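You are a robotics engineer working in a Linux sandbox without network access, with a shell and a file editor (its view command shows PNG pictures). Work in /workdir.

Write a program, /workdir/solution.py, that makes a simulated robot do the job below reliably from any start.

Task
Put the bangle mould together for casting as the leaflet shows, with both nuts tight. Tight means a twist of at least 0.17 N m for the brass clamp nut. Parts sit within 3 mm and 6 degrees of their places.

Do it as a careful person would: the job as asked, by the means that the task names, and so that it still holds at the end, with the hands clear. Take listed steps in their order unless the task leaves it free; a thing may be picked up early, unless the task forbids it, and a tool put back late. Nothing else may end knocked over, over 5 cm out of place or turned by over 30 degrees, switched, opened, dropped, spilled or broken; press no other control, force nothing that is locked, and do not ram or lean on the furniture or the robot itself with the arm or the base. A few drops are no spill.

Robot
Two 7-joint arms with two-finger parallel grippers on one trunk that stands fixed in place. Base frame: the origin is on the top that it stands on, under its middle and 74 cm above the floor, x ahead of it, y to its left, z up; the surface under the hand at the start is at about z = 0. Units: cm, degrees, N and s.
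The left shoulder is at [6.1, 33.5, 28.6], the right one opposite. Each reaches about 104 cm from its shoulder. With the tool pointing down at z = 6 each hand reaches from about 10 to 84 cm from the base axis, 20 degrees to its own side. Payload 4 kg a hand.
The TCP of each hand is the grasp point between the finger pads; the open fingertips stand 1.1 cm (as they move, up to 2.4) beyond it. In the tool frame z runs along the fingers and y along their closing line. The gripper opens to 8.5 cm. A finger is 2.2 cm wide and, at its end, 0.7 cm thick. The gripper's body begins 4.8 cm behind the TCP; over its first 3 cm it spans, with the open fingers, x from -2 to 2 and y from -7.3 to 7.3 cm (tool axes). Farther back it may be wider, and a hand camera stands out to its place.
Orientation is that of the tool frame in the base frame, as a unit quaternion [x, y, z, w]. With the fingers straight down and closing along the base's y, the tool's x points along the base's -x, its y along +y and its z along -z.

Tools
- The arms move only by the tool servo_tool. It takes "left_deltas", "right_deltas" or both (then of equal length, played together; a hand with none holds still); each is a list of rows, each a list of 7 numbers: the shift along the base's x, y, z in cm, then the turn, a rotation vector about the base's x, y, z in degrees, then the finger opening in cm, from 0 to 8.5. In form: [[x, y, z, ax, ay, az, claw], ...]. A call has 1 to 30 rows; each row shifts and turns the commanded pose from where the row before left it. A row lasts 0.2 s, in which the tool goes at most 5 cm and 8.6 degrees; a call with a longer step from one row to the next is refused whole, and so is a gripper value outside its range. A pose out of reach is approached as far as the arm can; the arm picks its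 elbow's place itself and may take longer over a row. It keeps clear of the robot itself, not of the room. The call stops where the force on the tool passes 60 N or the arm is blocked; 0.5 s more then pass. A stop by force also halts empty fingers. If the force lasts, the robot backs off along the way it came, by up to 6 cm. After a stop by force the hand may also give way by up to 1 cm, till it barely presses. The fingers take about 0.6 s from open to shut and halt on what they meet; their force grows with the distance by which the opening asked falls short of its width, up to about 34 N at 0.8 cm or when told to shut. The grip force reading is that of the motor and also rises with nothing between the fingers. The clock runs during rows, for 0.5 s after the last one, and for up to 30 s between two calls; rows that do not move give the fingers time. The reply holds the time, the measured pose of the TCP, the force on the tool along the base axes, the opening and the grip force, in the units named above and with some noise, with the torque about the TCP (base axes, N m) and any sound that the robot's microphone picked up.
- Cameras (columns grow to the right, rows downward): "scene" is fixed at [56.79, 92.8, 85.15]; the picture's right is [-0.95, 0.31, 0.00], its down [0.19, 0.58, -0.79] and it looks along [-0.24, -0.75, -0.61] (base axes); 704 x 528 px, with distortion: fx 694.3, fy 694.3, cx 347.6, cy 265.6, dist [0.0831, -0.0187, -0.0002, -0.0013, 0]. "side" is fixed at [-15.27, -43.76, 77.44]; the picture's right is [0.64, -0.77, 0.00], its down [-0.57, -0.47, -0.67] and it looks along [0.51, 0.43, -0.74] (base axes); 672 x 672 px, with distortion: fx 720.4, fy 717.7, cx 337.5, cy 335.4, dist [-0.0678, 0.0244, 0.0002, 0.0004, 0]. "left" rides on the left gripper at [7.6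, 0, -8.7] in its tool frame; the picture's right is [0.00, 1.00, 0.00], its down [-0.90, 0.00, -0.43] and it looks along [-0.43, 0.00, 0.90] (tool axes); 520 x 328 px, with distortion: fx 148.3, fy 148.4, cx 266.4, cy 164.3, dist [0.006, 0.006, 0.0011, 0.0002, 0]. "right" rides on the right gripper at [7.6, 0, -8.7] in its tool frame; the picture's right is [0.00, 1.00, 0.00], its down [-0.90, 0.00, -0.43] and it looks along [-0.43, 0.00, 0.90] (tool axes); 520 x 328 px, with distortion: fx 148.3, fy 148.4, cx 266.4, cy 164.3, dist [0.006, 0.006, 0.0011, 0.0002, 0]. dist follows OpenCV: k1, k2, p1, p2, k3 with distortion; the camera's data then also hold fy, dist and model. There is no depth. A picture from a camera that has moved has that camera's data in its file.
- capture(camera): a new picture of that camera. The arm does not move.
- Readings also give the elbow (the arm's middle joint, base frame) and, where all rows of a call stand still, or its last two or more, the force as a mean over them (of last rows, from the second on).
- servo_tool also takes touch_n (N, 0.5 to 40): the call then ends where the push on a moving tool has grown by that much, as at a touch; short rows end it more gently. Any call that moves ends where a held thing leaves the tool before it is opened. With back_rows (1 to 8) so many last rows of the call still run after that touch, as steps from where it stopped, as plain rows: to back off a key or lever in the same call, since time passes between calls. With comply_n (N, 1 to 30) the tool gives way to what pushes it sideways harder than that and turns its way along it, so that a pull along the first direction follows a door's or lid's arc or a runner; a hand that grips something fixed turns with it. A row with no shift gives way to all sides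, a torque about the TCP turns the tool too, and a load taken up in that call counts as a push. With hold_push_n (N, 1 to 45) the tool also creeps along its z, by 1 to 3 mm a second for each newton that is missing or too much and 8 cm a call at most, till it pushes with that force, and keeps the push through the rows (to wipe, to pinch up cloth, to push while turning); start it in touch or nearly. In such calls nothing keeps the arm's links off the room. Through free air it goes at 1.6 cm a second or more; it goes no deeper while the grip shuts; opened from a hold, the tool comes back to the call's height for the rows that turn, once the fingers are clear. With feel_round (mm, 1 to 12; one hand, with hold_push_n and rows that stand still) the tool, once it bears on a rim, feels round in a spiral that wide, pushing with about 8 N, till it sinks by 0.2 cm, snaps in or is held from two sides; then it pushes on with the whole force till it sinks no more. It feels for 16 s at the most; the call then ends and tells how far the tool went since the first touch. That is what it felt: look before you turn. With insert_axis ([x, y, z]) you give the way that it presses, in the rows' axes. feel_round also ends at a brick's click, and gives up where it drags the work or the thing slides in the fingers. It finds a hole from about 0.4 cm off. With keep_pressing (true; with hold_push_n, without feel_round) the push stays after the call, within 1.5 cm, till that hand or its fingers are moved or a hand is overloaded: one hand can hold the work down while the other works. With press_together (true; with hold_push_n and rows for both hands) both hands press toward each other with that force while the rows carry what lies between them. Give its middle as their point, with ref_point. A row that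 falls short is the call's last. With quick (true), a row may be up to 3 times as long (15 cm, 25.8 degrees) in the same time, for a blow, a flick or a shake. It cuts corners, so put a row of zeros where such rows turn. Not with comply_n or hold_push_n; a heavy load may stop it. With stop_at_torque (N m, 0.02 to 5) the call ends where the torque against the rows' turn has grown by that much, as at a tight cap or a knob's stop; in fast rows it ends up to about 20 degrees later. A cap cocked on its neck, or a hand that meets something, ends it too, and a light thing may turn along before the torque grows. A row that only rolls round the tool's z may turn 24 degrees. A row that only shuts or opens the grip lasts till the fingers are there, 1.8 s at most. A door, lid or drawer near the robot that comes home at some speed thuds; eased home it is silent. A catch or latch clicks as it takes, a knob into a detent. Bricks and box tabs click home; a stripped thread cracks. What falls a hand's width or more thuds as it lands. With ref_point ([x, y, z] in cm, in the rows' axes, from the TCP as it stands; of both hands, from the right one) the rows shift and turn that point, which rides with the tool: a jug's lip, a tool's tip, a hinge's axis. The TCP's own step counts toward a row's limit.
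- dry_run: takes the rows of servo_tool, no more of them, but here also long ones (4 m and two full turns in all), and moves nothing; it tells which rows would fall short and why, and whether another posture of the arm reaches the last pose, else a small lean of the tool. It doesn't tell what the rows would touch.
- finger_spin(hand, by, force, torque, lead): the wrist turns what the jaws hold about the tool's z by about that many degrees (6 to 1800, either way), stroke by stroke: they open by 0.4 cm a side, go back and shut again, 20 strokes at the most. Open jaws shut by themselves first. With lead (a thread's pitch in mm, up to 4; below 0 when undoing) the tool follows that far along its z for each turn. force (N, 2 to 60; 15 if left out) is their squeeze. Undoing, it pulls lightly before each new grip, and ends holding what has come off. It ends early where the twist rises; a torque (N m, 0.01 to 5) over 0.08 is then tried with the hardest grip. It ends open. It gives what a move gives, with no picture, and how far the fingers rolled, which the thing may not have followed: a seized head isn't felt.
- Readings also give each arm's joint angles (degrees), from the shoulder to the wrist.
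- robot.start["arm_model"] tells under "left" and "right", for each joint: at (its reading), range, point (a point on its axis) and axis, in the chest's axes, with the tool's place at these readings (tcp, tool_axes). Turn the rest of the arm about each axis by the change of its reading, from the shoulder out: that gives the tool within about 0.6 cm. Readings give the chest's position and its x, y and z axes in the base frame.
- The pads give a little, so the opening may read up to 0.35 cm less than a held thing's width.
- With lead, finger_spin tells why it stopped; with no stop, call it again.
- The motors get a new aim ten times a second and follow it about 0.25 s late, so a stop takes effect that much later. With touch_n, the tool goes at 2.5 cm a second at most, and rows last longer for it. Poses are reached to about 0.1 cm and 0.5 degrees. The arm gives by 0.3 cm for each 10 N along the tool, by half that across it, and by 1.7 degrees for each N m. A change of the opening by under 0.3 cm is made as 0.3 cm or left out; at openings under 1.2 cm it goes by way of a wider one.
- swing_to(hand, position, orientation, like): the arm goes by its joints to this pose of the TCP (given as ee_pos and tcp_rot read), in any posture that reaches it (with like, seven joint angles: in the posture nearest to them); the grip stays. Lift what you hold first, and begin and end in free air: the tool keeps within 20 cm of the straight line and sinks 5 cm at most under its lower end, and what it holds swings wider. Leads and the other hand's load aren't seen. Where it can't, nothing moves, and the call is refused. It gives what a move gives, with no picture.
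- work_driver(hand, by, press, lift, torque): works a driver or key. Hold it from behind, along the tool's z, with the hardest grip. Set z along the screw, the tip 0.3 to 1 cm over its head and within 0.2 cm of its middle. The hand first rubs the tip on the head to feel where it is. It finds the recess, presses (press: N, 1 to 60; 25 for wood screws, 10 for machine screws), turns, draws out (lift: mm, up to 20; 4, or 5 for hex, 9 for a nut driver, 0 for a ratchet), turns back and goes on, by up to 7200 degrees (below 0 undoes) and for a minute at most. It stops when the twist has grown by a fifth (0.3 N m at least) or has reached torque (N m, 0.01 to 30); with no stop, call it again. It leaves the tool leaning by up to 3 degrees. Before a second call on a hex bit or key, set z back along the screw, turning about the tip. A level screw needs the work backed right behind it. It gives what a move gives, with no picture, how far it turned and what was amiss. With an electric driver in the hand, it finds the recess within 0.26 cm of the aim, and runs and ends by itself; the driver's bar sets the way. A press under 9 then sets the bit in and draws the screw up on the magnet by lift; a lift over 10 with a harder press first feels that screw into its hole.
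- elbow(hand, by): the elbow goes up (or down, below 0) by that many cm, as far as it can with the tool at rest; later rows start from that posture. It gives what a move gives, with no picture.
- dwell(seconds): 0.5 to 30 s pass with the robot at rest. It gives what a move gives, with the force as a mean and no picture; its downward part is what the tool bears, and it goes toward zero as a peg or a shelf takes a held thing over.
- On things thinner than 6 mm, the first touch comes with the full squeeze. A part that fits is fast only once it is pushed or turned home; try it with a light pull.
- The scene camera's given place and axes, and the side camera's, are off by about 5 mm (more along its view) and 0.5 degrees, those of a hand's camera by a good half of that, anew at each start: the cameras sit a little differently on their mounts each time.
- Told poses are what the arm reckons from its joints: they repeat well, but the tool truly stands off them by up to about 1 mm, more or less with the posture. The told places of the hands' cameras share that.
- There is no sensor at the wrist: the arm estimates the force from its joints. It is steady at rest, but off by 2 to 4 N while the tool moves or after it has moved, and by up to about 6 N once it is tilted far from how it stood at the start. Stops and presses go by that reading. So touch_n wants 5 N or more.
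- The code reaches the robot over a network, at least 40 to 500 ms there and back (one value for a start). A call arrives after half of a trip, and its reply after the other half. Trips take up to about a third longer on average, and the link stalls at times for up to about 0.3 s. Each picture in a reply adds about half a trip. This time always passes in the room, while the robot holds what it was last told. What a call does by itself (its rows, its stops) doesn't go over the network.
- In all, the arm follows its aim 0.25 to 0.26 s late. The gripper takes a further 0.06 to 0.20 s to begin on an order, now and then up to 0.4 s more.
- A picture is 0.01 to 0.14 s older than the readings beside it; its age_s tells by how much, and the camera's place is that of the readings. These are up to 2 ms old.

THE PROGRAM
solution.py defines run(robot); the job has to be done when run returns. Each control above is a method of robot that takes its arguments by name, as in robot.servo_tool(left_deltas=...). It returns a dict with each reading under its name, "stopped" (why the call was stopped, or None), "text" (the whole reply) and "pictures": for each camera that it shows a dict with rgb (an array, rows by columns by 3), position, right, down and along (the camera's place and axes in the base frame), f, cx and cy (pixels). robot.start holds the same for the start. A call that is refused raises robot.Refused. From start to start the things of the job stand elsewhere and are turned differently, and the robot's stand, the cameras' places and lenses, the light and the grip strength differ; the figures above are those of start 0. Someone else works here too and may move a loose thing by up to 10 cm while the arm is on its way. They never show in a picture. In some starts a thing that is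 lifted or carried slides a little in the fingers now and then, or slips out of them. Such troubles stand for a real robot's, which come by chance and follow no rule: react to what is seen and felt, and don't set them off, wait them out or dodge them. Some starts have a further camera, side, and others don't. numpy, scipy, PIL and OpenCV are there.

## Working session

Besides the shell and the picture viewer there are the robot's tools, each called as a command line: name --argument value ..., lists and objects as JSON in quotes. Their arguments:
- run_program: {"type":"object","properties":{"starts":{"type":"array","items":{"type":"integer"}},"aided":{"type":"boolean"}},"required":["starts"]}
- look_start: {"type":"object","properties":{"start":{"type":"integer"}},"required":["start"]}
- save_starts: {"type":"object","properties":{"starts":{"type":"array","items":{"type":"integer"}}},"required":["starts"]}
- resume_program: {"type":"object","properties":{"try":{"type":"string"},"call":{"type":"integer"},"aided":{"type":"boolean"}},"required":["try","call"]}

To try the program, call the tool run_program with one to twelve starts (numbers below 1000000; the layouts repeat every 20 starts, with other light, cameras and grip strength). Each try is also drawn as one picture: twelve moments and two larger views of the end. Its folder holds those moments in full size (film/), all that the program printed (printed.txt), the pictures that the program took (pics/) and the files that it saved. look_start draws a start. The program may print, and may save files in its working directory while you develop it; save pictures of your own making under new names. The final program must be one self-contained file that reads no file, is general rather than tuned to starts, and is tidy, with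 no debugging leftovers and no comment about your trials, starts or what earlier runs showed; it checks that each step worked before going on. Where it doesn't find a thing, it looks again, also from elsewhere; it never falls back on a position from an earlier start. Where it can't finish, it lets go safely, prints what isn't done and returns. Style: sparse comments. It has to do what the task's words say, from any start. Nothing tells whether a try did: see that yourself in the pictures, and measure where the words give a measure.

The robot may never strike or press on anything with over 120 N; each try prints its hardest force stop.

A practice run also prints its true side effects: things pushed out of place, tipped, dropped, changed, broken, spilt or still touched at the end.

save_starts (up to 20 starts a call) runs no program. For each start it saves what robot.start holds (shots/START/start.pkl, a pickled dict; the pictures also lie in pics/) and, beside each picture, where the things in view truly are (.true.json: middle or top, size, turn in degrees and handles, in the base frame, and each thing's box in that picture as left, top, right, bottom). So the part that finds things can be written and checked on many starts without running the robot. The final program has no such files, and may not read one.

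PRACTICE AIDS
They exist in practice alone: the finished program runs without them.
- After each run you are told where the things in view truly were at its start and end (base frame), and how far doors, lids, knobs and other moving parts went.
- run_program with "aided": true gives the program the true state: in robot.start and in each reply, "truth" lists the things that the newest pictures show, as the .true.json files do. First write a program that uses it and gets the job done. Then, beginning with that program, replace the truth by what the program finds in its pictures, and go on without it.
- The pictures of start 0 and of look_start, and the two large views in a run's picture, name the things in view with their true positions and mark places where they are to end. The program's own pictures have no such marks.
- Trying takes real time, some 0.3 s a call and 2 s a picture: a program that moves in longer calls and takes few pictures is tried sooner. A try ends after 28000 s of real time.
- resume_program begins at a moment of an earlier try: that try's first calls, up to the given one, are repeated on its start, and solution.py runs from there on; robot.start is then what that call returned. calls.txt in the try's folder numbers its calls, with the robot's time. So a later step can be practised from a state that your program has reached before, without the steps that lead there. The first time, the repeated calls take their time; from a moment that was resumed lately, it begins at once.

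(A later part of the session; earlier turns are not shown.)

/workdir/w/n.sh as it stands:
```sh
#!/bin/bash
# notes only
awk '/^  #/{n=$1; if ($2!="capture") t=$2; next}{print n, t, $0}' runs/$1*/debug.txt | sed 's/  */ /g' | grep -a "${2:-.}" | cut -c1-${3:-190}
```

run_program --starts '[190,191,192,193,194,195,196,197,198,199,200,201]'

```text
start 190: the program ran to its end; ended at 595 s after 298 calls; force stops 0; side effects: none; picture: runs/052_start190/film.png
truly, at the start (base frame, cm): mould base plate middle [19.9, 4.7, 2.5], turned 104.0 degrees; mould core middle [18.8, 24.2, 3.2], turned 38.0 degrees; pink half shell middle [29.8, 31.2, 1.5], turned -90.0 degrees; pink half shell middle [30.0, 18.5, 1.5], turned 90.0 degrees; blue mould plate middle [29.3, -14.5, 1.6], turned -11.0 degrees; orange pouring cone middle [18.1, -11.8, 3.1], turned -88.0 degrees; green vent tube middle [18.7, -34.3, 2.0], turned 132.0 degrees; brass clamp nut middle [27.8, -32.2, 1.3], turned -95.0 degrees; brass clamp nut middle [20.7, -26.2, 1.8], turned -88.0 degrees; leaflet middle [50.5, 11.5, 13.3], turned -87.0 degrees; grey felt tray middle [25.8, 26.0, 0.6], turned -90.0 degrees; black felt tray middle [25.7, -18.1, 0.9], turned -88.0 degrees
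truly, at the end (base frame, cm): mould base plate middle [19.9, 4.8, 2.5], turned 104.0 degrees; mould core middle [19.9, 4.8, 3.9], turned 8.0 degrees; pink half shell middle [20.6, 1.9, 2.2], turned -75.0 degrees; pink half shell middle [19.2, 7.6, 2.2], turned 105.0 degrees; blue mould plate middle [19.9, 4.8, 4.3], turned -76.0 degrees; orange pouring cone middle [18.1, -11.6, 3.1], turned -88.0 degrees; green vent tube middle [18.7, -34.3, 2.0], turned 132.0 degrees; brass clamp nut middle [25.0, -31.5, 1.1], turned -179.0 degrees; brass clamp nut middle [18.7, 9.5, 5.9], turned -75.0 degrees; black felt tray middle [25.7, -17.9, 0.9], turned -88.0 degrees
Stopped, as the left arm has no clear way. Not done: fit a nut, tighten a nut, tighten a nut, fit a vent tube, fit a pouring cone, look the mould over.

start 191: the program ran to its end; ended at 1322 s after 488 calls; force stops 0; side effects: none; picture: runs/052_start191/film.png
truly, at the start (base frame, cm): mould base plate middle [18.9, 6.7, 2.5], turned -54.0 degrees; mould core middle [18.7, 31.7, 3.2], turned -97.0 degrees; pink half shell middle [29.4, 35.6, 1.5], turned -97.0 degrees; pink half shell middle [28.1, 25.3, 1.5], turned 83.0 degrees; blue mould plate middle [29.8, -15.0, 1.6], turned -90.0 degrees; orange pouring cone middle [17.3, -29.6, 2.1], turned -32.0 degrees; green vent tube middle [20.3, -28.0, 0.6], turned -6.0 degrees; brass clamp nut middle [21.2, -22.3, 1.8], turned 27.0 degrees; brass clamp nut middle [22.1, -13.2, 1.8], turned -130.0 degrees; leaflet middle [52.8, 6.8, 13.3], turned -91.0 degrees; black felt tray middle [25.8, -15.0, 0.9], turned -90.0 degrees; grey felt tray middle [24.8, 30.9, 0.6], turned -97.0 degrees
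truly, at the end (base frame, cm): mould base plate middle [18.9, 6.7, 2.5], turned -55.0 degrees; mould core middle [18.9, 6.6, 3.9], turned -157.0 degrees; pink half shell middle [17.1, 9.1, 2.2], turned 125.0 degrees; pink half shell middle [20.6, 4.4, 2.2], turned -55.0 degrees; blue mould plate middle [18.9, 6.6, 4.3], turned 125.0 degrees; orange pouring cone middle [16.1, 4.6, 5.3], turned 73.0 degrees; green vent tube middle [21.7, 8.6, 5.2], turned -83.0 degrees; brass clamp nut middle [16.1, 10.7, 5.3], turned -75.0 degrees; brass clamp nut middle [21.8, 2.7, 5.3], turned -45.0 degrees; grey felt tray middle [24.8, 30.9, 0.6], turned -97.0 degrees; black felt tray middle [25.8, -15.0, 0.9], turned -90.0 degrees; leaflet middle [52.8, 6.8, 13.3], turned -91.0 degrees
The mould is put together and both nuts are tight.

start 192: the program ran to its end; ended at 1307 s after 432 calls; force stops 0; side effects: none; picture: runs/052_start192/film.png
truly, at the start (base frame, cm): mould base plate middle [23.9, 8.8, 2.5], turned 175.0 degrees; mould core middle [18.6, 34.8, 3.2], turned 153.0 degrees; pink half shell middle [29.5, 33.9, 1.5], turned -84.0 degrees; pink half shell middle [30.6, 23.6, 1.5], turned 96.0 degrees; blue mould plate middle [29.8, -15.0, 1.6], turned -90.0 degrees; orange pouring cone middle [17.0, -29.9, 2.1], turned 106.0 degrees; green vent tube middle [27.9, -24.9, 2.5], turned -38.0 degrees; brass clamp nut middle [24.6, -6.3, 1.8], turned 95.0 degrees; brass clamp nut middle [28.7, -29.5, 1.3], turned -40.0 degrees; leaflet middle [51.0, -0.3, 13.3], turned -92.0 degrees; grey felt tray middle [26.0, 28.3, 0.6], turned -84.0 degrees; black felt tray middle [25.8, -15.0, 0.9], turned -90.0 degrees
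truly, at the end (base frame, cm): mould base plate middle [23.9, 8.8, 2.5], turned 175.0 degrees; mould core middle [23.9, 8.7, 3.9], turned 78.0 degrees; pink half shell middle [20.9, 8.9, 2.2], turned 175.0 degrees; pink half shell middle [26.9, 8.5, 2.2], turned -3.0 degrees; blue mould plate middle [23.9, 8.7, 4.3], turned -5.0 degrees; orange pouring cone middle [24.2, 12.1, 5.3], turned 46.0 degrees; green vent tube middle [23.7, 5.3, 5.2], turned -10.0 degrees; brass clamp nut middle [28.8, 8.3, 5.3], turned 56.0 degrees; brass clamp nut middle [19.0, 9.2, 5.3], turned -33.0 degrees; grey felt tray middle [26.0, 28.3, 0.6], turned -84.0 degrees; black felt tray middle [25.8, -15.0, 0.9], turned -90.0 degrees; leaflet middle [51.0, -0.3, 13.3], turned -92.0 degrees
The mould is put together and both nuts are tight.

start 193: the program ran to its end; ended at 1023 s after 383 calls; force stops 0; side effects: none; picture: runs/052_start193/film.png
truly, at the start (base frame, cm): mould base plate middle [24.5, -6.2, 2.5], turned 119.0 degrees; mould core middle [24.6, 16.0, 3.2], turned -90.0 degrees; pink half shell middle [34.8, 21.2, 1.5], turned -90.0 degrees; pink half shell middle [34.8, 10.8, 1.5], turned 90.0 degrees; blue mould plate middle [35.3, -31.8, 1.6], turned -103.0 degrees; orange pouring cone middle [23.3, -23.5, 3.1], turned -90.0 degrees; green vent tube middle [28.2, -21.1, 2.5], turned 140.0 degrees; brass clamp nut middle [21.6, -36.9, 1.8], turned 27.0 degrees; brass clamp nut middle [23.7, -45.0, 1.3], turned -40.0 degrees; leaflet middle [58.4, -8.9, 13.3], turned -89.0 degrees; grey felt tray middle [30.8, 16.0, 0.6], turned -90.0 degrees; black felt tray middle [30.9, -30.0, 0.9], turned -90.0 degrees
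truly, at the end (base frame, cm): mould base plate middle [24.4, -6.1, 2.5], turned 119.0 degrees; mould core middle [24.4, -6.1, 3.9], turned -119.0 degrees; pink half shell middle [23.0, -3.6, 2.2], turned 120.0 degrees; pink half shell middle [25.8, -8.7, 2.2], turned -61.0 degrees; blue mould plate middle [24.4, -6.2, 4.3], turned -61.0 degrees; orange pouring cone middle [27.4, -4.6, 5.3], turned -90.0 degrees; green vent tube middle [21.4, -7.9, 5.2], turned 117.0 degrees; brass clamp nut middle [26.8, -10.4, 5.3], turned 116.0 degrees; brass clamp nut middle [22.0, -1.9, 5.3], turned 77.0 degrees; black felt tray middle [30.8, -30.0, 0.9], turned -90.0 degrees; grey felt tray middle [30.8, 16.0, 0.6], turned -90.0 degrees; leaflet middle [58.4, -8.9, 13.3], turned -89.0 degrees
The mould is put together and both nuts are tight.

start 194: the program ran to its end; ended at 1169 s after 422 calls; force stops 0; side effects: none; picture: runs/052_start194/film.png
truly, at the start (base frame, cm): mould base plate middle [31.1, 2.7, 2.5], turned 126.0 degrees; mould core middle [27.6, 32.2, 3.2], turned 96.0 degrees; pink half shell middle [38.6, 31.7, 1.5], turned -86.0 degrees; pink half shell middle [32.9, 22.1, 1.5], turned -61.0 degrees; blue mould plate middle [39.8, -20.0, 1.6], turned -90.0 degrees; orange pouring cone middle [41.9, -32.4, 1.1], turned -126.0 degrees; green vent tube middle [36.9, -12.2, 2.5], turned -13.0 degrees; brass clamp nut middle [26.7, -28.9, 1.8], turned -142.0 degrees; brass clamp nut middle [28.5, -34.3, 1.3], turned -171.0 degrees; leaflet middle [59.9, -4.8, 13.3], turned -92.0 degrees; grey felt tray middle [35.1, 26.2, 0.6], turned -86.0 degrees; black felt tray middle [35.8, -20.0, 0.9], turned -90.0 degrees
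truly, at the end (base frame, cm): mould base plate middle [31.0, 2.6, 2.5], turned 126.0 degrees; mould core middle [31.0, 2.6, 3.9], turned 51.0 degrees; pink half shell middle [32.8, 0.2, 2.2], turned -56.0 degrees; pink half shell middle [29.2, 5.0, 2.2], turned 124.0 degrees; blue mould plate middle [30.9, 2.6, 4.3], turned -54.0 degrees; orange pouring cone middle [33.8, 4.6, 5.3], turned 84.0 degrees; green vent tube middle [28.1, 0.6, 5.2], turned -15.0 degrees; brass clamp nut middle [28.2, 6.6, 5.3], turned -63.0 degrees; brass clamp nut middle [33.9, -1.3, 5.3], turned -60.0 degrees; grey felt tray middle [35.1, 26.2, 0.6], turned -86.0 degrees; black felt tray middle [35.8, -20.0, 0.9], turned -90.0 degrees
The mould is put together and both nuts are tight.

start 195: the program ran to its end; ended at 1080 s after 390 calls; force stops 0; side effects: none; picture: runs/052_start195/film.png
truly, at the start (base frame, cm): mould base plate middle [22.8, -2.7, 2.5], turned -169.0 degrees; mould core middle [18.3, 21.4, 3.2], turned -98.0 degrees; pink half shell middle [28.5, 23.6, 1.5], turned -94.0 degrees; pink half shell middle [27.7, 13.2, 1.5], turned 86.0 degrees; blue mould plate middle [29.3, -24.3, 1.6], turned -91.0 degrees; orange pouring cone middle [21.6, -20.5, 2.6], turned 87.0 degrees; green vent tube middle [30.7, -32.5, 2.5], turned -112.0 degrees; brass clamp nut middle [21.0, -25.4, 1.8], turned 4.0 degrees; brass clamp nut middle [23.2, -39.5, 1.3], turned -9.0 degrees; leaflet middle [50.0, -4.8, 13.3], turned -93.0 degrees; black felt tray middle [25.3, -24.2, 0.9], turned -91.0 degrees
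truly, at the end (base frame, cm): mould base plate middle [22.8, -2.8, 2.5], turned -168.0 degrees; mould core middle [22.8, -2.8, 3.9], turned -113.0 degrees; pink half shell middle [19.9, -3.4, 2.2], turned -169.0 degrees; pink half shell middle [25.7, -2.2, 2.2], turned 12.0 degrees; blue mould plate middle [22.8, -2.9, 4.3], turned 12.0 degrees; orange pouring cone middle [22.1, 0.6, 5.3], turned 145.0 degrees; green vent tube middle [23.5, -6.2, 5.2], turned -172.0 degrees; brass clamp nut middle [18.0, -3.8, 5.3], turned -73.0 degrees; brass clamp nut middle [27.6, -1.8, 5.3], turned -1.0 degrees; black felt tray middle [25.3, -24.2, 0.9], turned -91.0 degrees; grey felt tray middle [24.1, 18.7, 0.6], turned -94.0 degrees; leaflet middle [50.0, -4.8, 13.3], turned -93.0 degrees
The mould is put together and both nuts are tight.

start 196: the program ran to its end; ended at 1130 s after 388 calls; force stops 0; side effects: none; picture: runs/052_start196/film.png
truly, at the start (base frame, cm): mould base plate middle [33.2, -0.9, 2.5], turned 44.0 degrees; mould core middle [23.2, 14.8, 3.2], turned -46.0 degrees; pink half shell middle [33.1, 25.7, 1.5], turned -170.0 degrees; pink half shell middle [34.6, 15.3, 1.5], turned 89.0 degrees; blue mould plate middle [33.6, -25.3, 1.6], turned 159.0 degrees; orange pouring cone middle [23.7, -16.4, 3.1], turned -94.0 degrees; green vent tube middle [26.2, -38.1, 2.0], turned -112.0 degrees; brass clamp nut middle [21.8, -38.0, 1.3], turned -173.0 degrees; brass clamp nut middle [34.5, -37.7, 1.3], turned -173.0 degrees; leaflet middle [56.8, -0.4, 13.3], turned -88.0 degrees; grey felt tray middle [30.7, 20.6, 0.6], turned -92.0 degrees; black felt tray middle [30.7, -23.4, 0.9], turned -94.0 degrees
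truly, at the end (base frame, cm): mould base plate middle [33.1, -0.9, 2.5], turned 44.0 degrees; mould core middle [33.1, -0.9, 3.9], turned -2.0 degrees; pink half shell middle [31.0, -3.0, 2.2], turned -137.0 degrees; pink half shell middle [35.3, 1.2, 2.2], turned 44.0 degrees; blue mould plate middle [33.2, -0.9, 4.3], turned -136.0 degrees; orange pouring cone middle [35.6, -3.3, 5.3], turned 116.0 degrees; green vent tube middle [30.7, 1.6, 5.2], turned 37.0 degrees; brass clamp nut middle [29.6, -4.3, 5.3], turned -136.0 degrees; brass clamp nut middle [36.7, 2.5, 5.3], turned -178.0 degrees; black felt tray middle [30.7, -23.4, 0.9], turned -94.0 degrees; grey felt tray middle [30.7, 20.6, 0.6], turned -92.0 degrees
The mould is put together and both nuts are tight.

start 197: the program ran to its end; ended at 1001 s after 380 calls; force stops 0; side effects: none; picture: runs/052_start197/film.png
truly, at the start (base frame, cm): mould base plate middle [29.7, 10.3, 2.5], turned -92.0 degrees; mould core middle [23.8, 26.3, 3.2], turned -126.0 degrees; pink half shell middle [34.8, 36.2, 1.5], turned -90.0 degrees; pink half shell middle [34.8, 25.8, 1.5], turned 90.0 degrees; blue mould plate middle [34.5, -13.2, 1.6], turned -85.0 degrees; orange pouring cone middle [26.0, -30.1, 2.1], turned -29.0 degrees; green vent tube middle [30.2, -21.7, 2.5], turned 42.0 degrees; brass clamp nut middle [21.9, -22.9, 1.8], turned 19.0 degrees; brass clamp nut middle [34.8, -22.8, 1.8], turned -121.0 degrees; leaflet middle [55.7, 15.8, 13.3], turned -92.0 degrees; grey felt tray middle [30.8, 31.0, 0.6], turned -90.0 degrees; black felt tray middle [30.5, -13.6, 0.9], turned -85.0 degrees
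truly, at the end (base frame, cm): mould base plate middle [29.6, 10.3, 2.5], turned -91.0 degrees; mould core middle [29.6, 10.3, 3.9], turned -156.0 degrees; pink half shell middle [29.5, 7.3, 2.2], turned -91.0 degrees; pink half shell middle [29.7, 13.1, 2.2], turned 89.0 degrees; blue mould plate middle [29.6, 10.4, 4.3], turned -91.0 degrees; orange pouring cone middle [33.0, 10.3, 5.3], turned -44.0 degrees; green vent tube middle [26.1, 10.4, 5.2], turned 55.0 degrees; brass clamp nut middle [29.7, 15.2, 5.3], turned -120.0 degrees; brass clamp nut middle [29.5, 5.4, 5.3], turned -46.0 degrees; grey felt tray middle [30.8, 31.0, 0.6], turned -90.0 degrees; black felt tray middle [30.5, -13.6, 0.9], turned -85.0 degrees; leaflet middle [55.7, 15.8, 13.3], turned -92.0 degrees
The mould is put together and both nuts are tight.

start 198: the program ran to its end; ended at 1053 s after 386 calls; force stops 0; side effects: none; picture: runs/052_start198/film.png
truly, at the start (base frame, cm): mould base plate middle [21.2, 4.2, 2.5], turned -73.0 degrees; mould core middle [18.5, 22.3, 3.2], turned 38.0 degrees; pink half shell middle [29.8, 31.2, 1.5], turned -90.0 degrees; pink half shell middle [29.8, 20.8, 1.5], turned 90.0 degrees; blue mould plate middle [29.8, -20.0, 1.6], turned -90.0 degrees; orange pouring cone middle [18.3, -13.5, 3.1], turned -90.0 degrees; green vent tube middle [22.1, -21.0, 2.5], turned -146.0 degrees; brass clamp nut middle [18.3, -28.3, 1.8], turned -64.0 degrees; brass clamp nut middle [23.4, -35.0, 1.3], turned -53.0 degrees; leaflet middle [52.0, -1.3, 13.3], turned -94.0 degrees; black felt tray middle [25.8, -20.0, 0.9], turned -90.0 degrees; grey felt tray middle [25.8, 26.0, 0.6], turned -90.0 degrees
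truly, at the end (base frame, cm): mould base plate middle [21.2, 4.2, 2.5], turned -74.0 degrees; mould core middle [21.1, 4.2, 3.9], turned 22.0 degrees; pink half shell middle [21.9, 1.4, 2.2], turned -73.0 degrees; pink half shell middle [20.3, 7.1, 2.2], turned 107.0 degrees; blue mould plate middle [21.1, 4.2, 4.3], turned -74.0 degrees; orange pouring cone middle [24.5, 5.3, 5.3], turned -135.0 degrees; green vent tube middle [17.8, 3.3, 5.2], turned -116.0 degrees; brass clamp nut middle [22.5, -0.5, 5.3], turned -10.0 degrees; brass clamp nut middle [19.8, 8.9, 5.3], turned -6.0 degrees; grey felt tray middle [25.8, 26.0, 0.6], turned -90.0 degrees; black felt tray middle [25.8, -20.0, 0.9], turned -90.0 degrees; leaflet middle [52.0, -1.3, 13.3], turned -94.0 degrees
The mould is put together and both nuts are tight.

start 199: the program ran to its end; ended at 1252 s after 523 calls; force stops 0; side effects: none; picture: runs/052_start199/film.png
truly, at the start (base frame, cm): mould base plate middle [22.9, 4.6, 2.5], turned 165.0 degrees; mould core middle [18.1, 25.9, 3.2], turned -89.0 degrees; pink half shell middle [24.7, 33.5, 1.5], turned 92.0 degrees; pink half shell middle [28.5, 20.9, 1.5], turned 91.0 degrees; blue mould plate middle [29.8, -20.0, 1.6], turned -90.0 degrees; orange pouring cone middle [25.4, -29.9, 2.6], turned -26.0 degrees; green vent tube middle [21.7, -19.2, 2.5], turned -109.0 degrees; brass clamp nut middle [21.8, -23.2, 1.8], turned -143.0 degrees; brass clamp nut middle [30.5, -28.9, 1.8], turned 58.0 degrees; leaflet middle [48.8, 6.9, 13.3], turned -89.0 degrees; black felt tray middle [25.8, -20.0, 0.9], turned -90.0 degrees; grey felt tray middle [24.3, 26.0, 0.6], turned -89.0 degrees
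truly, at the end (base frame, cm): mould base plate middle [22.8, 4.5, 2.5], turned 165.0 degrees; mould core middle [22.8, 4.5, 3.9], turned -119.0 degrees; pink half shell middle [25.7, 3.6, 2.2], turned -14.0 degrees; pink half shell middle [20.0, 5.3, 2.2], turned 164.0 degrees; blue mould plate middle [22.8, 4.5, 4.3], turned -15.0 degrees; orange pouring cone middle [23.7, 7.8, 5.3], turned 34.0 degrees; green vent tube middle [21.9, 1.2, 5.2], turned -126.0 degrees; brass clamp nut middle [18.1, 5.8, 5.3], turned 109.0 degrees; brass clamp nut middle [27.6, 3.2, 5.3], turned 62.0 degrees; grey felt tray middle [24.3, 26.0, 0.6], turned -89.0 degrees; black felt tray middle [25.8, -20.0, 0.9], turned -90.0 degrees; leaflet middle [48.8, 6.9, 13.3], turned -89.0 degrees
The mould is put together and both nuts are tight.

start 200: the program ran to its end; ended at 1146 s after 391 calls; force stops 0; side effects: none; picture: runs/052_start200/film.png
truly, at the start (base frame, cm): mould base plate middle [34.7, 2.3, 2.5], turned -111.0 degrees; mould core middle [22.7, 24.3, 3.2], turned 8.0 degrees; pink half shell middle [33.5, 30.0, 1.5], turned 176.0 degrees; pink half shell middle [32.8, 19.4, 1.5], turned 79.0 degrees; blue mould plate middle [34.8, -20.0, 1.6], turned -90.0 degrees; orange pouring cone middle [23.3, -13.5, 3.1], turned -90.0 degrees; green vent tube middle [24.5, -29.0, 2.5], turned 173.0 degrees; brass clamp nut middle [30.2, -32.5, 1.3], turned 23.0 degrees; brass clamp nut middle [29.1, -11.1, 1.8], turned 4.0 degrees; leaflet middle [55.8, 6.5, 13.3], turned -94.0 degrees; black felt tray middle [30.8, -20.0, 0.9], turned -90.0 degrees; grey felt tray middle [29.9, 25.3, 0.6], turned -101.0 degrees
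truly, at the end (base frame, cm): mould base plate middle [34.7, 2.3, 2.5], turned -112.0 degrees; mould core middle [34.7, 2.4, 3.9], turned -7.0 degrees; pink half shell middle [33.6, -0.5, 2.2], turned -112.0 degrees; pink half shell middle [35.7, 5.0, 2.2], turned 68.0 degrees; blue mould plate middle [34.7, 2.3, 4.3], turned -111.0 degrees; orange pouring cone middle [37.9, 1.1, 5.3], turned -120.0 degrees; green vent tube middle [31.4, 3.6, 5.2], turned -52.0 degrees; brass clamp nut middle [32.9, -2.2, 5.3], turned 74.0 degrees; brass clamp nut middle [36.5, 6.9, 5.3], turned 15.0 degrees; grey felt tray middle [29.9, 25.3, 0.6], turned -101.0 degrees; black felt tray middle [30.8, -20.0, 0.9], turned -90.0 degrees; leaflet middle [55.8, 6.5, 13.3], turned -94.0 degrees
The mould is put together and both nuts are tight.

start 201: the program ran to its end; ended at 1191 s after 384 calls; force stops 0; side effects: none; picture: runs/052_start201/film.png
truly, at the start (base frame, cm): mould base plate middle [26.1, -2.9, 2.5], turned 17.0 degrees; mould core middle [22.7, 22.0, 3.2], turned -100.0 degrees; pink half shell middle [33.9, 24.3, 1.5], turned 66.0 degrees; pink half shell middle [31.9, 15.2, 1.5], turned 80.0 degrees; blue mould plate middle [34.8, -25.0, 1.6], turned -90.0 degrees; orange pouring cone middle [25.8, -18.1, 2.6], turned 38.0 degrees; green vent tube middle [31.5, -33.5, 2.5], turned -170.0 degrees; brass clamp nut middle [23.3, -28.2, 1.8], turned -90.0 degrees; brass clamp nut middle [25.1, -37.7, 1.3], turned 28.0 degrees; leaflet middle [56.2, -8.8, 13.3], turned -86.0 degrees; black felt tray middle [30.8, -25.0, 0.9], turned -90.0 degrees
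truly, at the end (base frame, cm): mould base plate middle [26.0, -2.8, 2.5], turned 17.0 degrees; mould core middle [26.0, -2.8, 3.9], turned -130.0 degrees; pink half shell middle [28.9, -1.9, 2.2], turned 16.0 degrees; pink half shell middle [23.3, -3.7, 2.2], turned -164.0 degrees; blue mould plate middle [26.1, -2.7, 4.3], turned 17.0 degrees; orange pouring cone middle [25.1, 0.6, 5.3], turned 38.0 degrees; green vent tube middle [27.0, -6.0, 5.2], turned -125.0 degrees; brass clamp nut middle [21.3, -4.2, 5.3], turned -112.0 degrees; brass clamp nut middle [30.7, -1.4, 5.3], turned 54.0 degrees; black felt tray middle [30.8, -25.0, 0.9], turned -90.0 degrees; grey felt tray middle [28.9, 21.0, 0.6], turned -100.0 degrees; leaflet middle [56.2, -8.8, 13.3], turned -86.0 degrees
The mould is put together and both nuts are tight.
```

```bash
cd /workdir; for n in 190 191 192 194 199; do echo "== $n"; w/s.sh 052_start$n; done; w/n.sh 052_start190 | tail -90 | cut -c1-220
```

```text
== 190
cal l 0.97 cal r 0.90 
#33 98.8 core l 19,24 y150 l20 L:-0.0 
#68 177.3 half shell l 30,20 y180 l0 L:0.3 0.0 P:0.51 
#112 247.5 half shell l 30,29 y180 l5 L:0.0 P:0.45 
#157 309.2 plate r 29,-14 y259 l0 L:0.0 
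#191 360.9 nut r 28,-32 y180 l10 #206 !the right arm: stopped in row 3 (right hand): the held thing l 
#223 415.2 nut r 21,-26 y210 l20 #235 !the fingers missed the nut 
#235 450.3 nut r 21,-26 y210 l20 #243 !the nut keeps moving 
#243 463.4 nut r 20,-21 y225 l15 G:0.01 L:-0.0 
#278 513.0 nut l 24,-30 y122 l-40 RELAY #297 !the nut lies awkwardly 
#297 563.0 nut r 25,-31 y301 l-25 RELAY #297 !the left arm has no clear way 
#297 563.0 nut r 25,-31 y301 l-25 RELAY #297 !the left arm has no clear way 
#297 563.0 nut r 25,-31 y301 l-25 RELAY #297 !the left arm has no clear way 
#297 563.0 nut r 25,-31 y301 l-25 RELAY #297 !the left arm has no clear way 
#297 563.0 nut r 25,-31 y301 l-25 RELAY #297 !the left arm has no clear way 
#297 563.0 nut r 25,-31 y301 l-25 RELAY #297 !the left arm has no clear way 
#297 563.0 nut r 25,-31 y301 l-25 RELAY #297 !the left arm has no clear way 
#297 563.0 nut r 25,-31 y301 l-25 RELAY #297 !the left arm has no clear way 
#297 563.0 nut r 25,-31 y301 l-25 RELAY #297 !the left arm has no clear way 
#297 563.0 nut r 25,-31 y301 l-25 RELAY #297 !the left arm has no clear way 
#297 563.0 nut r 25,-31 y301 l-25 RELAY #297 !the left arm has no clear way 
#297 563.0 nut r 25,-31 y301 l-25 RELAY #297 !the left arm has no clear way 
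#297 563.0 nut r 25,-31 y301 l-25 RELAY #297 !the left arm has no clear way 
#297 563.0 nut r 25,-31 y301 l-25 RELAY #297 !the left arm has no clear way
== 191
cal l 0.92 cal r 0.96 
#33 99.3 core l 19,32 y180 l25 L:0.0 
#68 168.0 half shell l 29,34 y173 l5 #85 !the left arm: stopped (left hand): the held thing left the too 
#101 223.6 half shell l 30,9 y18 l0 L:0.0 P:0.45 
#142 317.8 half shell l 28,27 y173 l5 L:0.3 0.3 0.0 P:0.48 
#193 387.9 plate r 30,-15 y-0 l0 #215 CH [0.06 0. 0.41] -0.9 0.69  L:-0.1 
#227 448.1 nut r 22,-13 y195 l0 G:0.0 L:-0.0 
#262 499.7 nut r 21,-22 y210 l15 G:0.02 L:-0.0 
#297 553.7 SPIN left N4.55/0.81 N3.97/0.80 
#322 779.2 SPIN right N4.50/0.63 N3.90/0.64 
#347 1019.8 pouring cone r 18,-30 y195 l30 RELAY #353 !the vent tube keeps moving 
#353 1040.8 vent tube r 20,-28 y-97 l35 RELAY #368 CH [ 0.14 -0. 0.2 ] 0.0 0.86  #374 !the vent tube lies awkwardly 
#374 1092.8 vent tube r 31,-17 y-45 l-40 G:0.01 L:0.7 0.0 
#415 1161.3 pouring cone r 18,-36 y149 l30 RELAY TURNED50 #437 !the pouring cone lies awkwardly 
#437 1233.0 pouring cone r 31,-16 y-45 l-40 #445 !the pouring cone keeps moving 
#445 1245.4 pouring cone r 30,-15 y-85 l-20 G:0.08 L:-0.0 
#480 1301.6 REVIEW
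== 192
cal l 0.96 cal r 0.97 
#33 114.4 core l 19,35 y195 l25 L:-0.0 
#68 213.6 half shell l 30,25 y186 l0 L:0.3 0.3 0.0 P:0.45 
#112 297.5 half shell l 30,32 y186 l5 #122 !something is in the way of the half shell 
#122 321.8 half shell l 30,32 y186 l20 #129 !the half shell keeps moving 
#129 332.6 half shell l 26,25 y187 l10 L:0.0 P:0.49 #173 SQ[2.35 1.7 ] 
#191 449.6 plate r 30,-15 y180 l0 #212 CH [0.12 0. 0.03] -1.4 0.76  L:0.0 
#224 513.3 nut r 25,-6 y195 l0 G:-0.01 L:-0.0 
#259 579.8 nut r 29,-29 y150 l5 G:-0.01 L:-0.1 
#294 647.1 SPIN right N4.52/0.66 N3.95/0.67 
#318 895.1 SPIN right N4.51/0.65 N3.89/0.61 
#342 1133.1 vent tube r 28,-25 y195 l5 G:0.0 L:-0.0 
#377 1199.2 pouring cone r 18,-30 y195 l30 G:-0.04 L:0.7 0.7 0.7 0.7 -0.0 
#425 1286.6 REVIEW
== 194
cal l 0.96 cal r 0.94 
#33 103.6 core l 28,32 y180 l10 L:-0.0 
#68 184.2 half shell l 39,30 y184 l0 L:0.0 P:0.50 
#106 245.5 half shell l 34,20 y208 l0 L:0.3 0.3 0.0 P:0.51 
#157 322.8 plate r 40,-20 y180 l0 #181 CH [0.12 0. 0.02] -1.2 0.78  L:0.1 
#191 378.4 nut r 29,-34 y165 l5 G:-0.0 L:-0.0 
#227 437.6 nut r 27,-29 y195 l10 G:0.01 L:-0.1 
#262 492.7 SPIN right N4.61/0.69 N4.04/0.72 
#286 723.7 SPIN left N4.63/0.61 N4.05/0.64 
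#311 961.4 vent tube r 37,-12 y180 l0 G:0.0 L:-0.0 
#347 1017.5 pouring cone r 44,-33 y-25 l-35 #372 !the pouring cone lies awkwardly 
#372 1080.8 pouring cone r 44,-33 y-25 l-35 G:0.05 L:-0.0 
#411 1151.0 REVIEW
== 199
cal l 0.96 cal r 0.95 
#33 97.3 core l 19,26 y150 l25 L:-0.0 
#68 163.2 half shell l 29,23 y181 l5 L:0.3 0.3 0.3 0.3 0.0 P:0.55 
#119 236.5 half shell l 25,35 y182 l15 L:0.3 0.3 0.0 P:0.47 #171 SQ[-2.38 -1.03] 
#189 336.9 plate r 30,-20 y180 l0 #213 CH [0.12 0. 0.02] -1.2 0.80  L:0.0 
#223 381.6 nut r 31,-29 y180 l0 #236 !the right arm: stopped in row 4 (right hand): the held thing l 
#252 432.8 nut r 31,-29 y96 l-40 RELAY #259 !the nut keeps moving 
#259 461.7 nut r 32,-30 y150 l0 G:-0.29 L:-0.3 G:-0.03 L:-0.3 G:-0.07 L:-0.2 #322 !the nut did not stay in its place 
#322 555.4 nut l 26,4 y150 l0 G:0.06 L:-0.0 
#358 611.1 nut r 22,-23 y255 l15 G:0.02 L:-0.0 
#394 663.7 SPIN left N4.60/0.68 N3.94/0.70 
#421 904.7 SPIN right N4.56/0.62 N3.87/0.65 
#446 1139.9 vent tube r 22,-19 y225 l10 G:-0.0 L:-0.1 
#481 1187.6 pouring cone r 26,-30 y195 l10 G:0.01 L:-0.0 
#516 1235.9 REVIEW
#221 412.4 route 1.3 z25
#223 415.2 track plate [0.04 0.04 0. ] 0.09 m0.81 s0.58
#223 415.2 locate nut [ 20.65 -26.22 1.95] t0 y0.0 r0.76 m0.83 c0.67; [ 20.65 -26.22 1.95] t0 y0.0 r0.76 m0.83 c0.67; [ 24.85 -31.32 1.2 ] t76 y121.6 r0.63 m0.72 c0.62;
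#223 415.2 locate vent tube [ 18.68 -34.37 2.03] t0 y0.0 r0.87 m0.87 c0.79; [ 18.68 -34.36 2.03] t0 y0.0 r0.86 m0.87 c0.79;
#223 415.2 spigot 0 0
#223 415.2 locate pouring cone [ 18. -11.79 3.25] t0 y0.0 r0.70 m0.68 c0.84; [ 20.68 -10.87 7.35] t0 y-0.0 r0.43 m0.50 c0.66;
#223 415.2 PICK nut right [ 20.98 -26.03 4.77 210. 20. 0. ] [ 26.58 30.65 0. 139.04 2.31 30.29 1.21] 
#223 415.2 route 1.3 z10
#229 440.0 locate nut [ 20.67 -26.2 2. ] t0 y-0.0 r0.85 m0.79 c0.77; [ 20.69 -26.16 2.99] t0 y0.0 r0.40 m0.44 c0.55;
#235 450.3 TROUBLE the fingers missed the nut
#235 450.3 PICK nut right [ 21. -26.01 4.76 210. 20. 0. ] [ 26.6 30.69 0. 139. 2.3 30.29 1.2 ] 
#235 450.3 route 1.3 z10
#243 463.4 locate nut [ 19.71 -20.78 1.98] t0 y-0.0 r0.71 m0.74 c0.74; [ 19.71 -20.78 1.98] t0 y-0.0 r0.71 m0.74 c0.74;
#243 463.4 TROUBLE the nut keeps moving
#243 463.4 PICK nut right [ 19.9 -20.58 4.73 225. 15. 0. ] [ 42.39 28.9 0. 139.54 1.5 26.55 1.17] 
#243 463.4 route 1.3 z10
#249 476.3 locate nut [ 19.68 -20.75 1.99] t0 y-0.0 r0.75 m0.71 c0.73; [ 19.69 -20.76 2.8 ] t0 y-0.0 r0.40 m0.43 c0.58;
#255 484.7 in hand [ 0.06 -0. -0.15] 0.0 0.75 [0.75 0.8 ]
#257 486.2 in hand [0.01 0. 0.01] -0.0 0.78 [0.78 0.82]
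#257 486.2 route 1.3 z14
#260 490.0 in hand [0. 0. 0.01] 0.0 0.78 [0.78 0.85]
#262 491.7 in hand [-0. 0. -0.] -0.0 0.75 [0.75 0.83]
#264 493.6 in hand [0. 0. 0.01] -0.0 0.78 [0.78 0.83]
#264 493.6 track plate [ 0.02 -0.02 0. ] -0.09 m0.76 s0.83
#264 493.6 PLACE nut [ 18.9 9.78 8.93 240. 14.79 0. ] [71.07 42.87 0. 88.02 -3.14 63.68 -9.33]
#266 498.9 gauge 0.01
#270 504.7 lowered 0 -0.04 [0. 0. 0.] 0.0
#272 508.0 route 1.3 z14
#278 513.0 track plate [-0.01 0.03 0. ] -0.09 m0.80 s0.88
#278 513.0 locate nut [18.74 9.49 6.04] t0 y-76.4 r0.77 m0.77 c0.65; [18.78 9.47 7.14] t0 y-76.4 r0.38 m0.44 c0.54;
#278 513.0 PICK nut left [ 24.07 -30.04 2.82 121.61 -40. 0. ] [ 64.49 55.13 -25. 101.72 -61.5 -33.27 54.71] RELAY 
#278 513.0 route 1.3 z25
#279 521.9 route 1.3 z9
#285 529.8 locate nut [ 24.94 -31.3 0.99] t76 y121.3 r0.85 m0.81 c0.71; [ 24.94 -31.28 1.01] t74 y121.0 r0.78 m0.81 c0.71;
#292 541.9 in hand [-0.03 0. -0. ] -0.0 0.87 [0.87 0.85]
#294 543.4 in hand [ 0.03 0. -0.06] 0.0 0.89 [0.89 0.89]
#294 543.4 shift 1.2 [ 30.61 17.8 3.77 120. 35.89 0. ]
#294 543.4 shift 100.0 [ 24.17 -30.02 2.7 121.32 -40. 0. ]
#297 563.0 TROUBLE the nut lies awkwardly
#297 563.0 PICK nut right [ 24.89 -31.24 2.85 301.47 -25. -0. ] [-38.85 40.23 -25. 138.53 -1.47 23.1 139.48] RELAY 
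#297 563.0 TROUBLE the left arm has no clear way
#297 563.0 PICK nut right [ 24.89 -31.24 2.85 301.47 -25. -0. ] [-38.85 40.23 -25. 138.53 -1.47 23.1 139.48] RELAY 
#297 563.0 TROUBLE the left arm has no clear way
#297 563.0 PICK nut right [ 24.89 -31.24 2.85 301.47 -25. -0. ] [-38.85 40.23 -25. 138.53 -1.47 23.1 139.48] RELAY 
#297 563.0 TROUBLE the left arm has no clear way
#297 563.0 PICK nut right [ 24.89 -31.24 2.85 301.47 -25. -0. ] [-38.85 40.23 -25. 138.53 -1.47 23.1 139.48] RELAY 
#297 563.0 TROUBLE the left arm has no clear way
#297 563.0 PICK nut right [ 24.89 -31.24 2.85 301.47 -25. -0. ] [-38.85 40.23 -25. 138.53 -1.47 23.1 139.48] RELAY 
#297 563.0 TROUBLE the left arm has no clear way
#297 563.0 PICK nut right [ 24.89 -31.24 2.85 301.47 -25. -0. ] [-38.85 40.23 -25. 138.53 -1.47 23.1 139.48] RELAY 
#297 563.0 TROUBLE the left arm has no clear way
#297 563.0 PICK nut right [ 24.89 -31.24 2.85 301.47 -25. -0. ] [-38.85 40.23 -25. 138.53 -1.47 23.1 139.48] RELAY 
#297 563.0 TROUBLE the left arm has no clear way
#297 563.0 PICK nut right [ 24.89 -31.24 2.85 301.47 -25. -0. ] [-38.85 40.23 -25. 138.53 -1.47 23.1 139.48] RELAY 
#297 563.0 TROUBLE the left arm has no clear way
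#297 563.0 PICK nut right [ 24.89 -31.24 2.85 301.47 -25. -0. ] [-38.85 40.23 -25. 138.53 -1.47 23.1 139.48] RELAY 
#297 563.0 TROUBLE the left arm has no clear way
#297 563.0 PICK nut right [ 24.89 -31.24 2.85 301.47 -25. -0. ] [-38.85 40.23 -25. 138.53 -1.47 23.1 139.48] RELAY 
#297 563.0 TROUBLE the left arm has no clear way
#297 563.0 PICK nut right [ 24.89 -31.24 2.85 301.47 -25. -0. ] [-38.85 40.23 -25. 138.53 -1.47 23.1 139.48] RELAY 
#297 563.0 TROUBLE the left arm has no clear way
#297 563.0 PICK nut right [ 24.89 -31.24 2.85 301.47 -25. -0. ] [-38.85 40.23 -25. 138.53 -1.47 23.1 139.48] RELAY 
#297 563.0 TROUBLE the left arm has no clear way
#297 563.0 PICK nut right [ 24.89 -31.24 2.85 301.47 -25. -0. ] [-38.85 40.23 -25. 138.53 -1.47 23.1 139.48] RELAY 
#297 563.0 TROUBLE the left arm has no clear way
#297 563.0 PICK nut right [ 24.89 -31.24 2.85 301.47 -25. -0. ] [-38.85 40.23 -25. 138.53 -1.47 23.1 139.48] RELAY 
#297 563.0 TROUBLE the left arm has no clear way
#297 563.0 GAVE UP Traceback (most recent call last):
#297 563.0 File "solution.py", line 1770, in run
#297 563.0 job.assemble()
#297 563.0 ~~~~~~~~~~~~^^
#297 563.0 File "solution.py", line 1747, in assemble
#297 563.0 self.to_do()[0][1]()
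#297 563.0 ~~~~~~~~~~~~~~~~~~^^
#297 563.0 File "solution.py", line 1616, in attempt
#297 563.0 part = self.spot(expected, self.inspect(arm, grip, joints))
#297 563.0 ~~~~~~~~~~~~^^^^^^^^^^^^^^^^^^^
#297 563.0 File "solution.py", line 1222, in inspect
#297 563.0 self.travel(arm, *((poses[ways[0]], angles[ways[0]]) if ways else (hover, arm.reach(hover, joints)[0])))
#297 563.0 ~~~~~~~~~~~^^^^^^^^^^^^^^^^^^^^^^^^^^^^^^^^^^^^^^^^^^^^^^^^^^^^^^^^^^^^^^^^^^^^^^^^^^^^^^^^^^^^^^^^^^^^^
#297 563.0 File "solution.py", line 801, in travel
#297 563.0 self.park(self.other(arm))
#297 563.0 ~~~~~~~~~^^^^^^^^^^^^^^^^^
#297 563.0 File "solution.py", line 822, in park
#297 563.0 self.travel(arm, pose, joints)
#297 563.0 ~~~~~~~~~~~^^^^^^^^^^^^^^^^^^^
#297 563.0 File "solution.py", line 817, in travel
#297 563.0 raise Refusal(f'the {arm.side} arm has no clear way')
#297 563.0 <run_path>.Refusal: the left arm has no clear way
#297 563.0 
```

View /workdir/runs/052_start190/film.png

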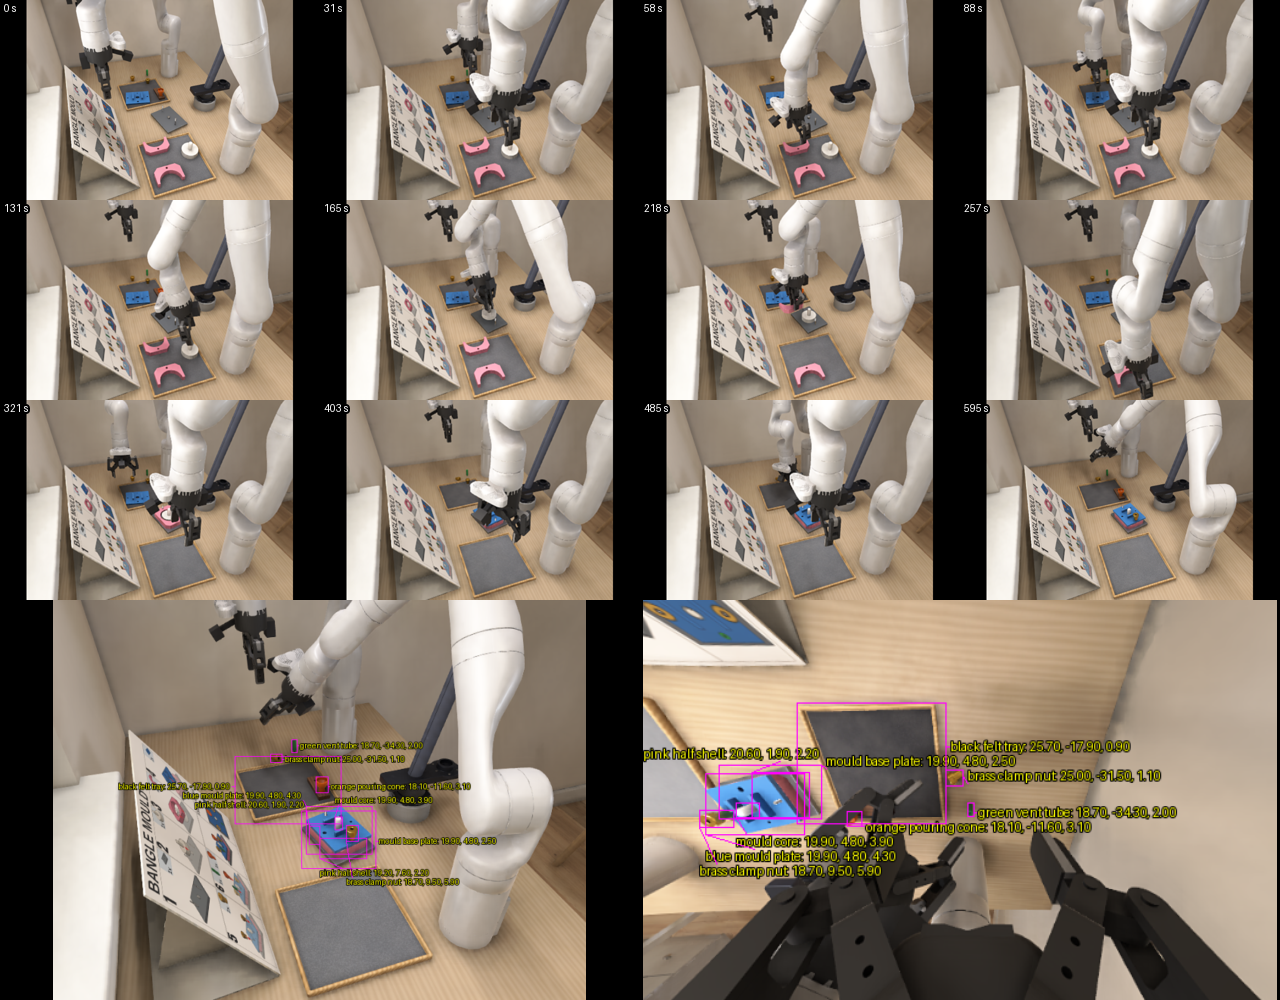

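```bash
cd /workdir; grep -n "^  #2\(7[89]\|8\|9\)" runs/052_start190/debug.txt | cut -c1-230; grep -n "^  #2\(0[0-9]\|3[0-5]\)" runs/052_start190/debug.txt | cut -c1-260
```

```text
53:  #28 87.8 swing_to r {'position': [29.41190553313581, -14.48825499194188, 9.0]} [29.42, -14.52, 9.0] F [-1.9, -0.8, 0.3] T [0.12, -0.4, -0.08] w 8.51 0.0 J [37, 21, -1, 131, 1, 28, -46]
54:  #29 capture {'camera': 'right'}
437:  #278 capture {'camera': 'right'}
442:  #279 521.9 swing_to r {'position': [28.0, -34.0, 25.0]} [27.95, -33.99, 25.02] F [-2.0, 0.2, 0.7] T [-0.04, -0.29, -0.14] w 8.51 0.0 J [-1, -8, 2, 125, 0, 63, 3]
444:  #280 526.6 swing_to l {'position': [25.380484270855128, -21.13753371218244, 9.27775674658459]} [25.39, -21.15, 9.27] F [-1.5, 1.0, 1.1] T [-0.15, 0.01, 0.25] w 8.51 0.1 J [46, 41, -25, 118, -5, -14, 29]
445:  #281 capture {'camera': 'left'}
446:  #282 528.1 servo_tool l  [19.35, -22.37, 9.26] F [0.5, 0.0, 1.6] T [-0.04, 0.34, 0.16] w 8.51 0.0 J [58, 39, -20, 120, -12, -18, 27]
447:  #283 capture {'camera': 'left'}
448:  #284 529.8 servo_tool l  [24.04, -30.08, 9.26] F [1.1, 1.5, 2.5] T [-0.14, 0.35, -0.24] w 8.51 0.1 J [92, 44, 17, 103, -47, -5, 23]
449:  #285 capture {'camera': 'left'}
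451:  #286 533.6 servo_tool l  [24.18, -30.02, 9.29] F [-0.7, -0.6, 1.8] T [-0.05, 0.16, 0.12] w 3.56 0.0 J [92, 44, 18, 103, -47, -4, 23]
452:  #287 534.6 servo_tool l  [24.18, -30.02, 9.3] F [-0.7, -0.6, 1.6] T [-0.05, 0.14, 0.12] w 3.56 0.0 J [92, 44, 18, 103, -47, -4, 23]
453:  #288 537.7 servo_tool l {'touch_n': 7} [24.14, -30.06, 3.76] F [-0.7, 0.8, 1.3] T [-0.08, 0.2, 0.18] w 3.56 0.1 J [85, 50, 8, 103, -42, -14, 21]
454:  #289 539.5 servo_tool l {'touch_n': 7} [24.18, -30.22, 2.98] F [0.4, -2.5, 6.9] T [0.23, 0.45, 0.15] w 3.56 0.0 J [84, 51, 6, 103, -41, -15, 20]
455:  #290 540.5 servo_tool l  [24.18, -30.22, 2.98] F [0.6, -2.7, 6.9] T [0.29, 0.46, 0.14] w 3.56 0.0 J [84, 52, 6, 103, -41, -15, 20]
456:  #291 541.9 servo_tool l  [24.25, -29.99, 2.8] F [1.7, -0.8, 4.4] T [0.03, 0.26, 0.11] w 2.32 33.8 J [84, 52, 6, 103, -41, -16, 20]
457:  #292 capture {'camera': 'left'}
459:  #293 543.4 servo_tool l  [24.1, -30.04, 5.2] F [-0.2, -0.2, -0.2] T [-0.07, 0.24, 0.05] w 2.32 33.6 J [86, 49, 9, 103, -43, -12, 21]
460:  #294 capture {'camera': 'left'}
464:  #295 559.4 servo_tool l {'touch_n': 7} [24.2, -30.11, 2.8] F [0.0, -0.1, 5.5] T [-0.06, 0.28, 0.3] w 2.32 33.9 J [84, 52, 6, 103, -42, -16, 21]
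465:  #296 561.2 servo_tool l  [24.19, -30.12, 2.81] F [-0.6, 0.0, 1.9] T [-0.11, 0.23, 0.26] w 3.25 0.0 J [84, 52, 6, 103, -42, -16, 21]
466:  #297 563.0 servo_tool l  [24.14, -30.01, 7.0] F [0.4, 0.2, 2.1] T [0.17, 0.31, 0.12] w 3.25 0.0 J [88, 47, 12, 103, -45, -9, 23]
519:  #298 594.9 servo_tool l  [24.18, -30.06, 15.02] F [0.6, -0.1, 1.8] T [-0.06, 0.32, -0.01] w 8.51 0.1 J [102, 40, 33, 101, -47, 8, 21]
319:  #200 380.1 servo_tool r {'touch_n': 7} [28.05, -32.16, 5.18] F [-2.0, -1.7, 1.1] T [0.14, -0.32, -0.19] w 3.56 0.1 J [0, 27, -3, 138, 2, 25, -4]
320:  #201 381.8 servo_tool r {'touch_n': 7} [27.99, -32.18, 4.21] F [-1.7, -0.8, 2.8] T [0.1, -0.37, -0.19] w 3.56 0.1 J [0, 29, -2, 138, 2, 23, -4]
321:  #202 383.3 servo_tool r  [27.99, -32.18, 4.21] F [-1.6, -0.7, 2.9] T [0.11, -0.37, -0.18] w 2.49 39.5 J [0, 29, -2, 138, 2, 23, -4]
322:  #203 capture {'camera': 'right'}
324:  #204 384.8 servo_tool r  [28.04, -32.16, 6.71] F [-1.4, -0.9, 0.0] T [-0.03, -0.25, -0.15] w 2.49 39.2 J [-1, 24, -3, 137, 2, 29, -4]
325:  #205 capture {'camera': 'right'}
328:  #206 386.2 servo_tool r  [27.99, -32.17, 11.0] F [-2.0, -1.8, 0.8] T [0.13, -0.21, -0.27] w 1.37 0.1 J [-1, 17, -3, 134, 1, 39, -3] stopped in row 3 (right hand): the held thing left the tool; the commanded pose is now the measured one
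330:  #207 388.0 servo_tool r  [27.99, -32.16, 15.01] F [-0.9, -2.8, 0.7] T [0.32, -0.09, -0.19] w 1.37 0.0 J [-2, 11, -4, 131, 0, 49, -2]
331:  #208 389.5 servo_tool r  [28.0, -32.16, 15.01] F [-1.0, -2.8, 0.7] T [0.31, -0.1, -0.19] w 0.0 31.0 J [-2, 11, -4, 131, 0, 49, -2]
333:  #209 391.1 servo_tool r  [28.0, -32.16, 15.01] F [-1.0, -2.8, 0.8] T [0.31, -0.11, -0.19] w 4.56 0.1 J [-2, 11, -4, 131, 0, 49, -2]
370:  #230 442.1 servo_tool r  [21.01, -25.97, 9.73] F [-3.0, -0.3, 1.7] T [0.1, -0.51, -0.05] w 3.56 0.0 J [21, 21, -7, 136, 5, 43, -2]
371:  #231 443.0 servo_tool r  [21.01, -25.97, 9.73] F [-3.0, -0.4, 1.7] T [0.12, -0.51, -0.07] w 3.56 0.0 J [21, 21, -7, 136, 5, 43, -2]
372:  #232 445.6 servo_tool r {'touch_n': 7} [20.98, -26.04, 5.7] F [-2.4, 0.0, 0.9] T [0.02, -0.31, 0.01] w 3.56 0.1 J [22, 29, -6, 139, 7, 33, -4]
373:  #233 447.4 servo_tool r {'touch_n': 7} [21.03, -26.04, 4.72] F [-2.0, 0.3, 1.8] T [-0.18, -0.39, -0.06] w 3.56 0.1 J [22, 31, -6, 139, 7, 30, -5]
374:  #234 448.9 servo_tool r  [21.03, -26.04, 4.71] F [-2.1, 0.2, 1.8] T [-0.17, -0.4, -0.07] w 1.37 0.1 J [22, 31, -6, 139, 7, 30, -5]
375:  #235 450.3 servo_tool r  [21.03, -26.04, 4.71] F [-2.1, 0.2, 1.8] T [-0.17, -0.39, -0.08] w 3.56 0.1 J [22, 31, -6, 139, 7, 30, -5]
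```

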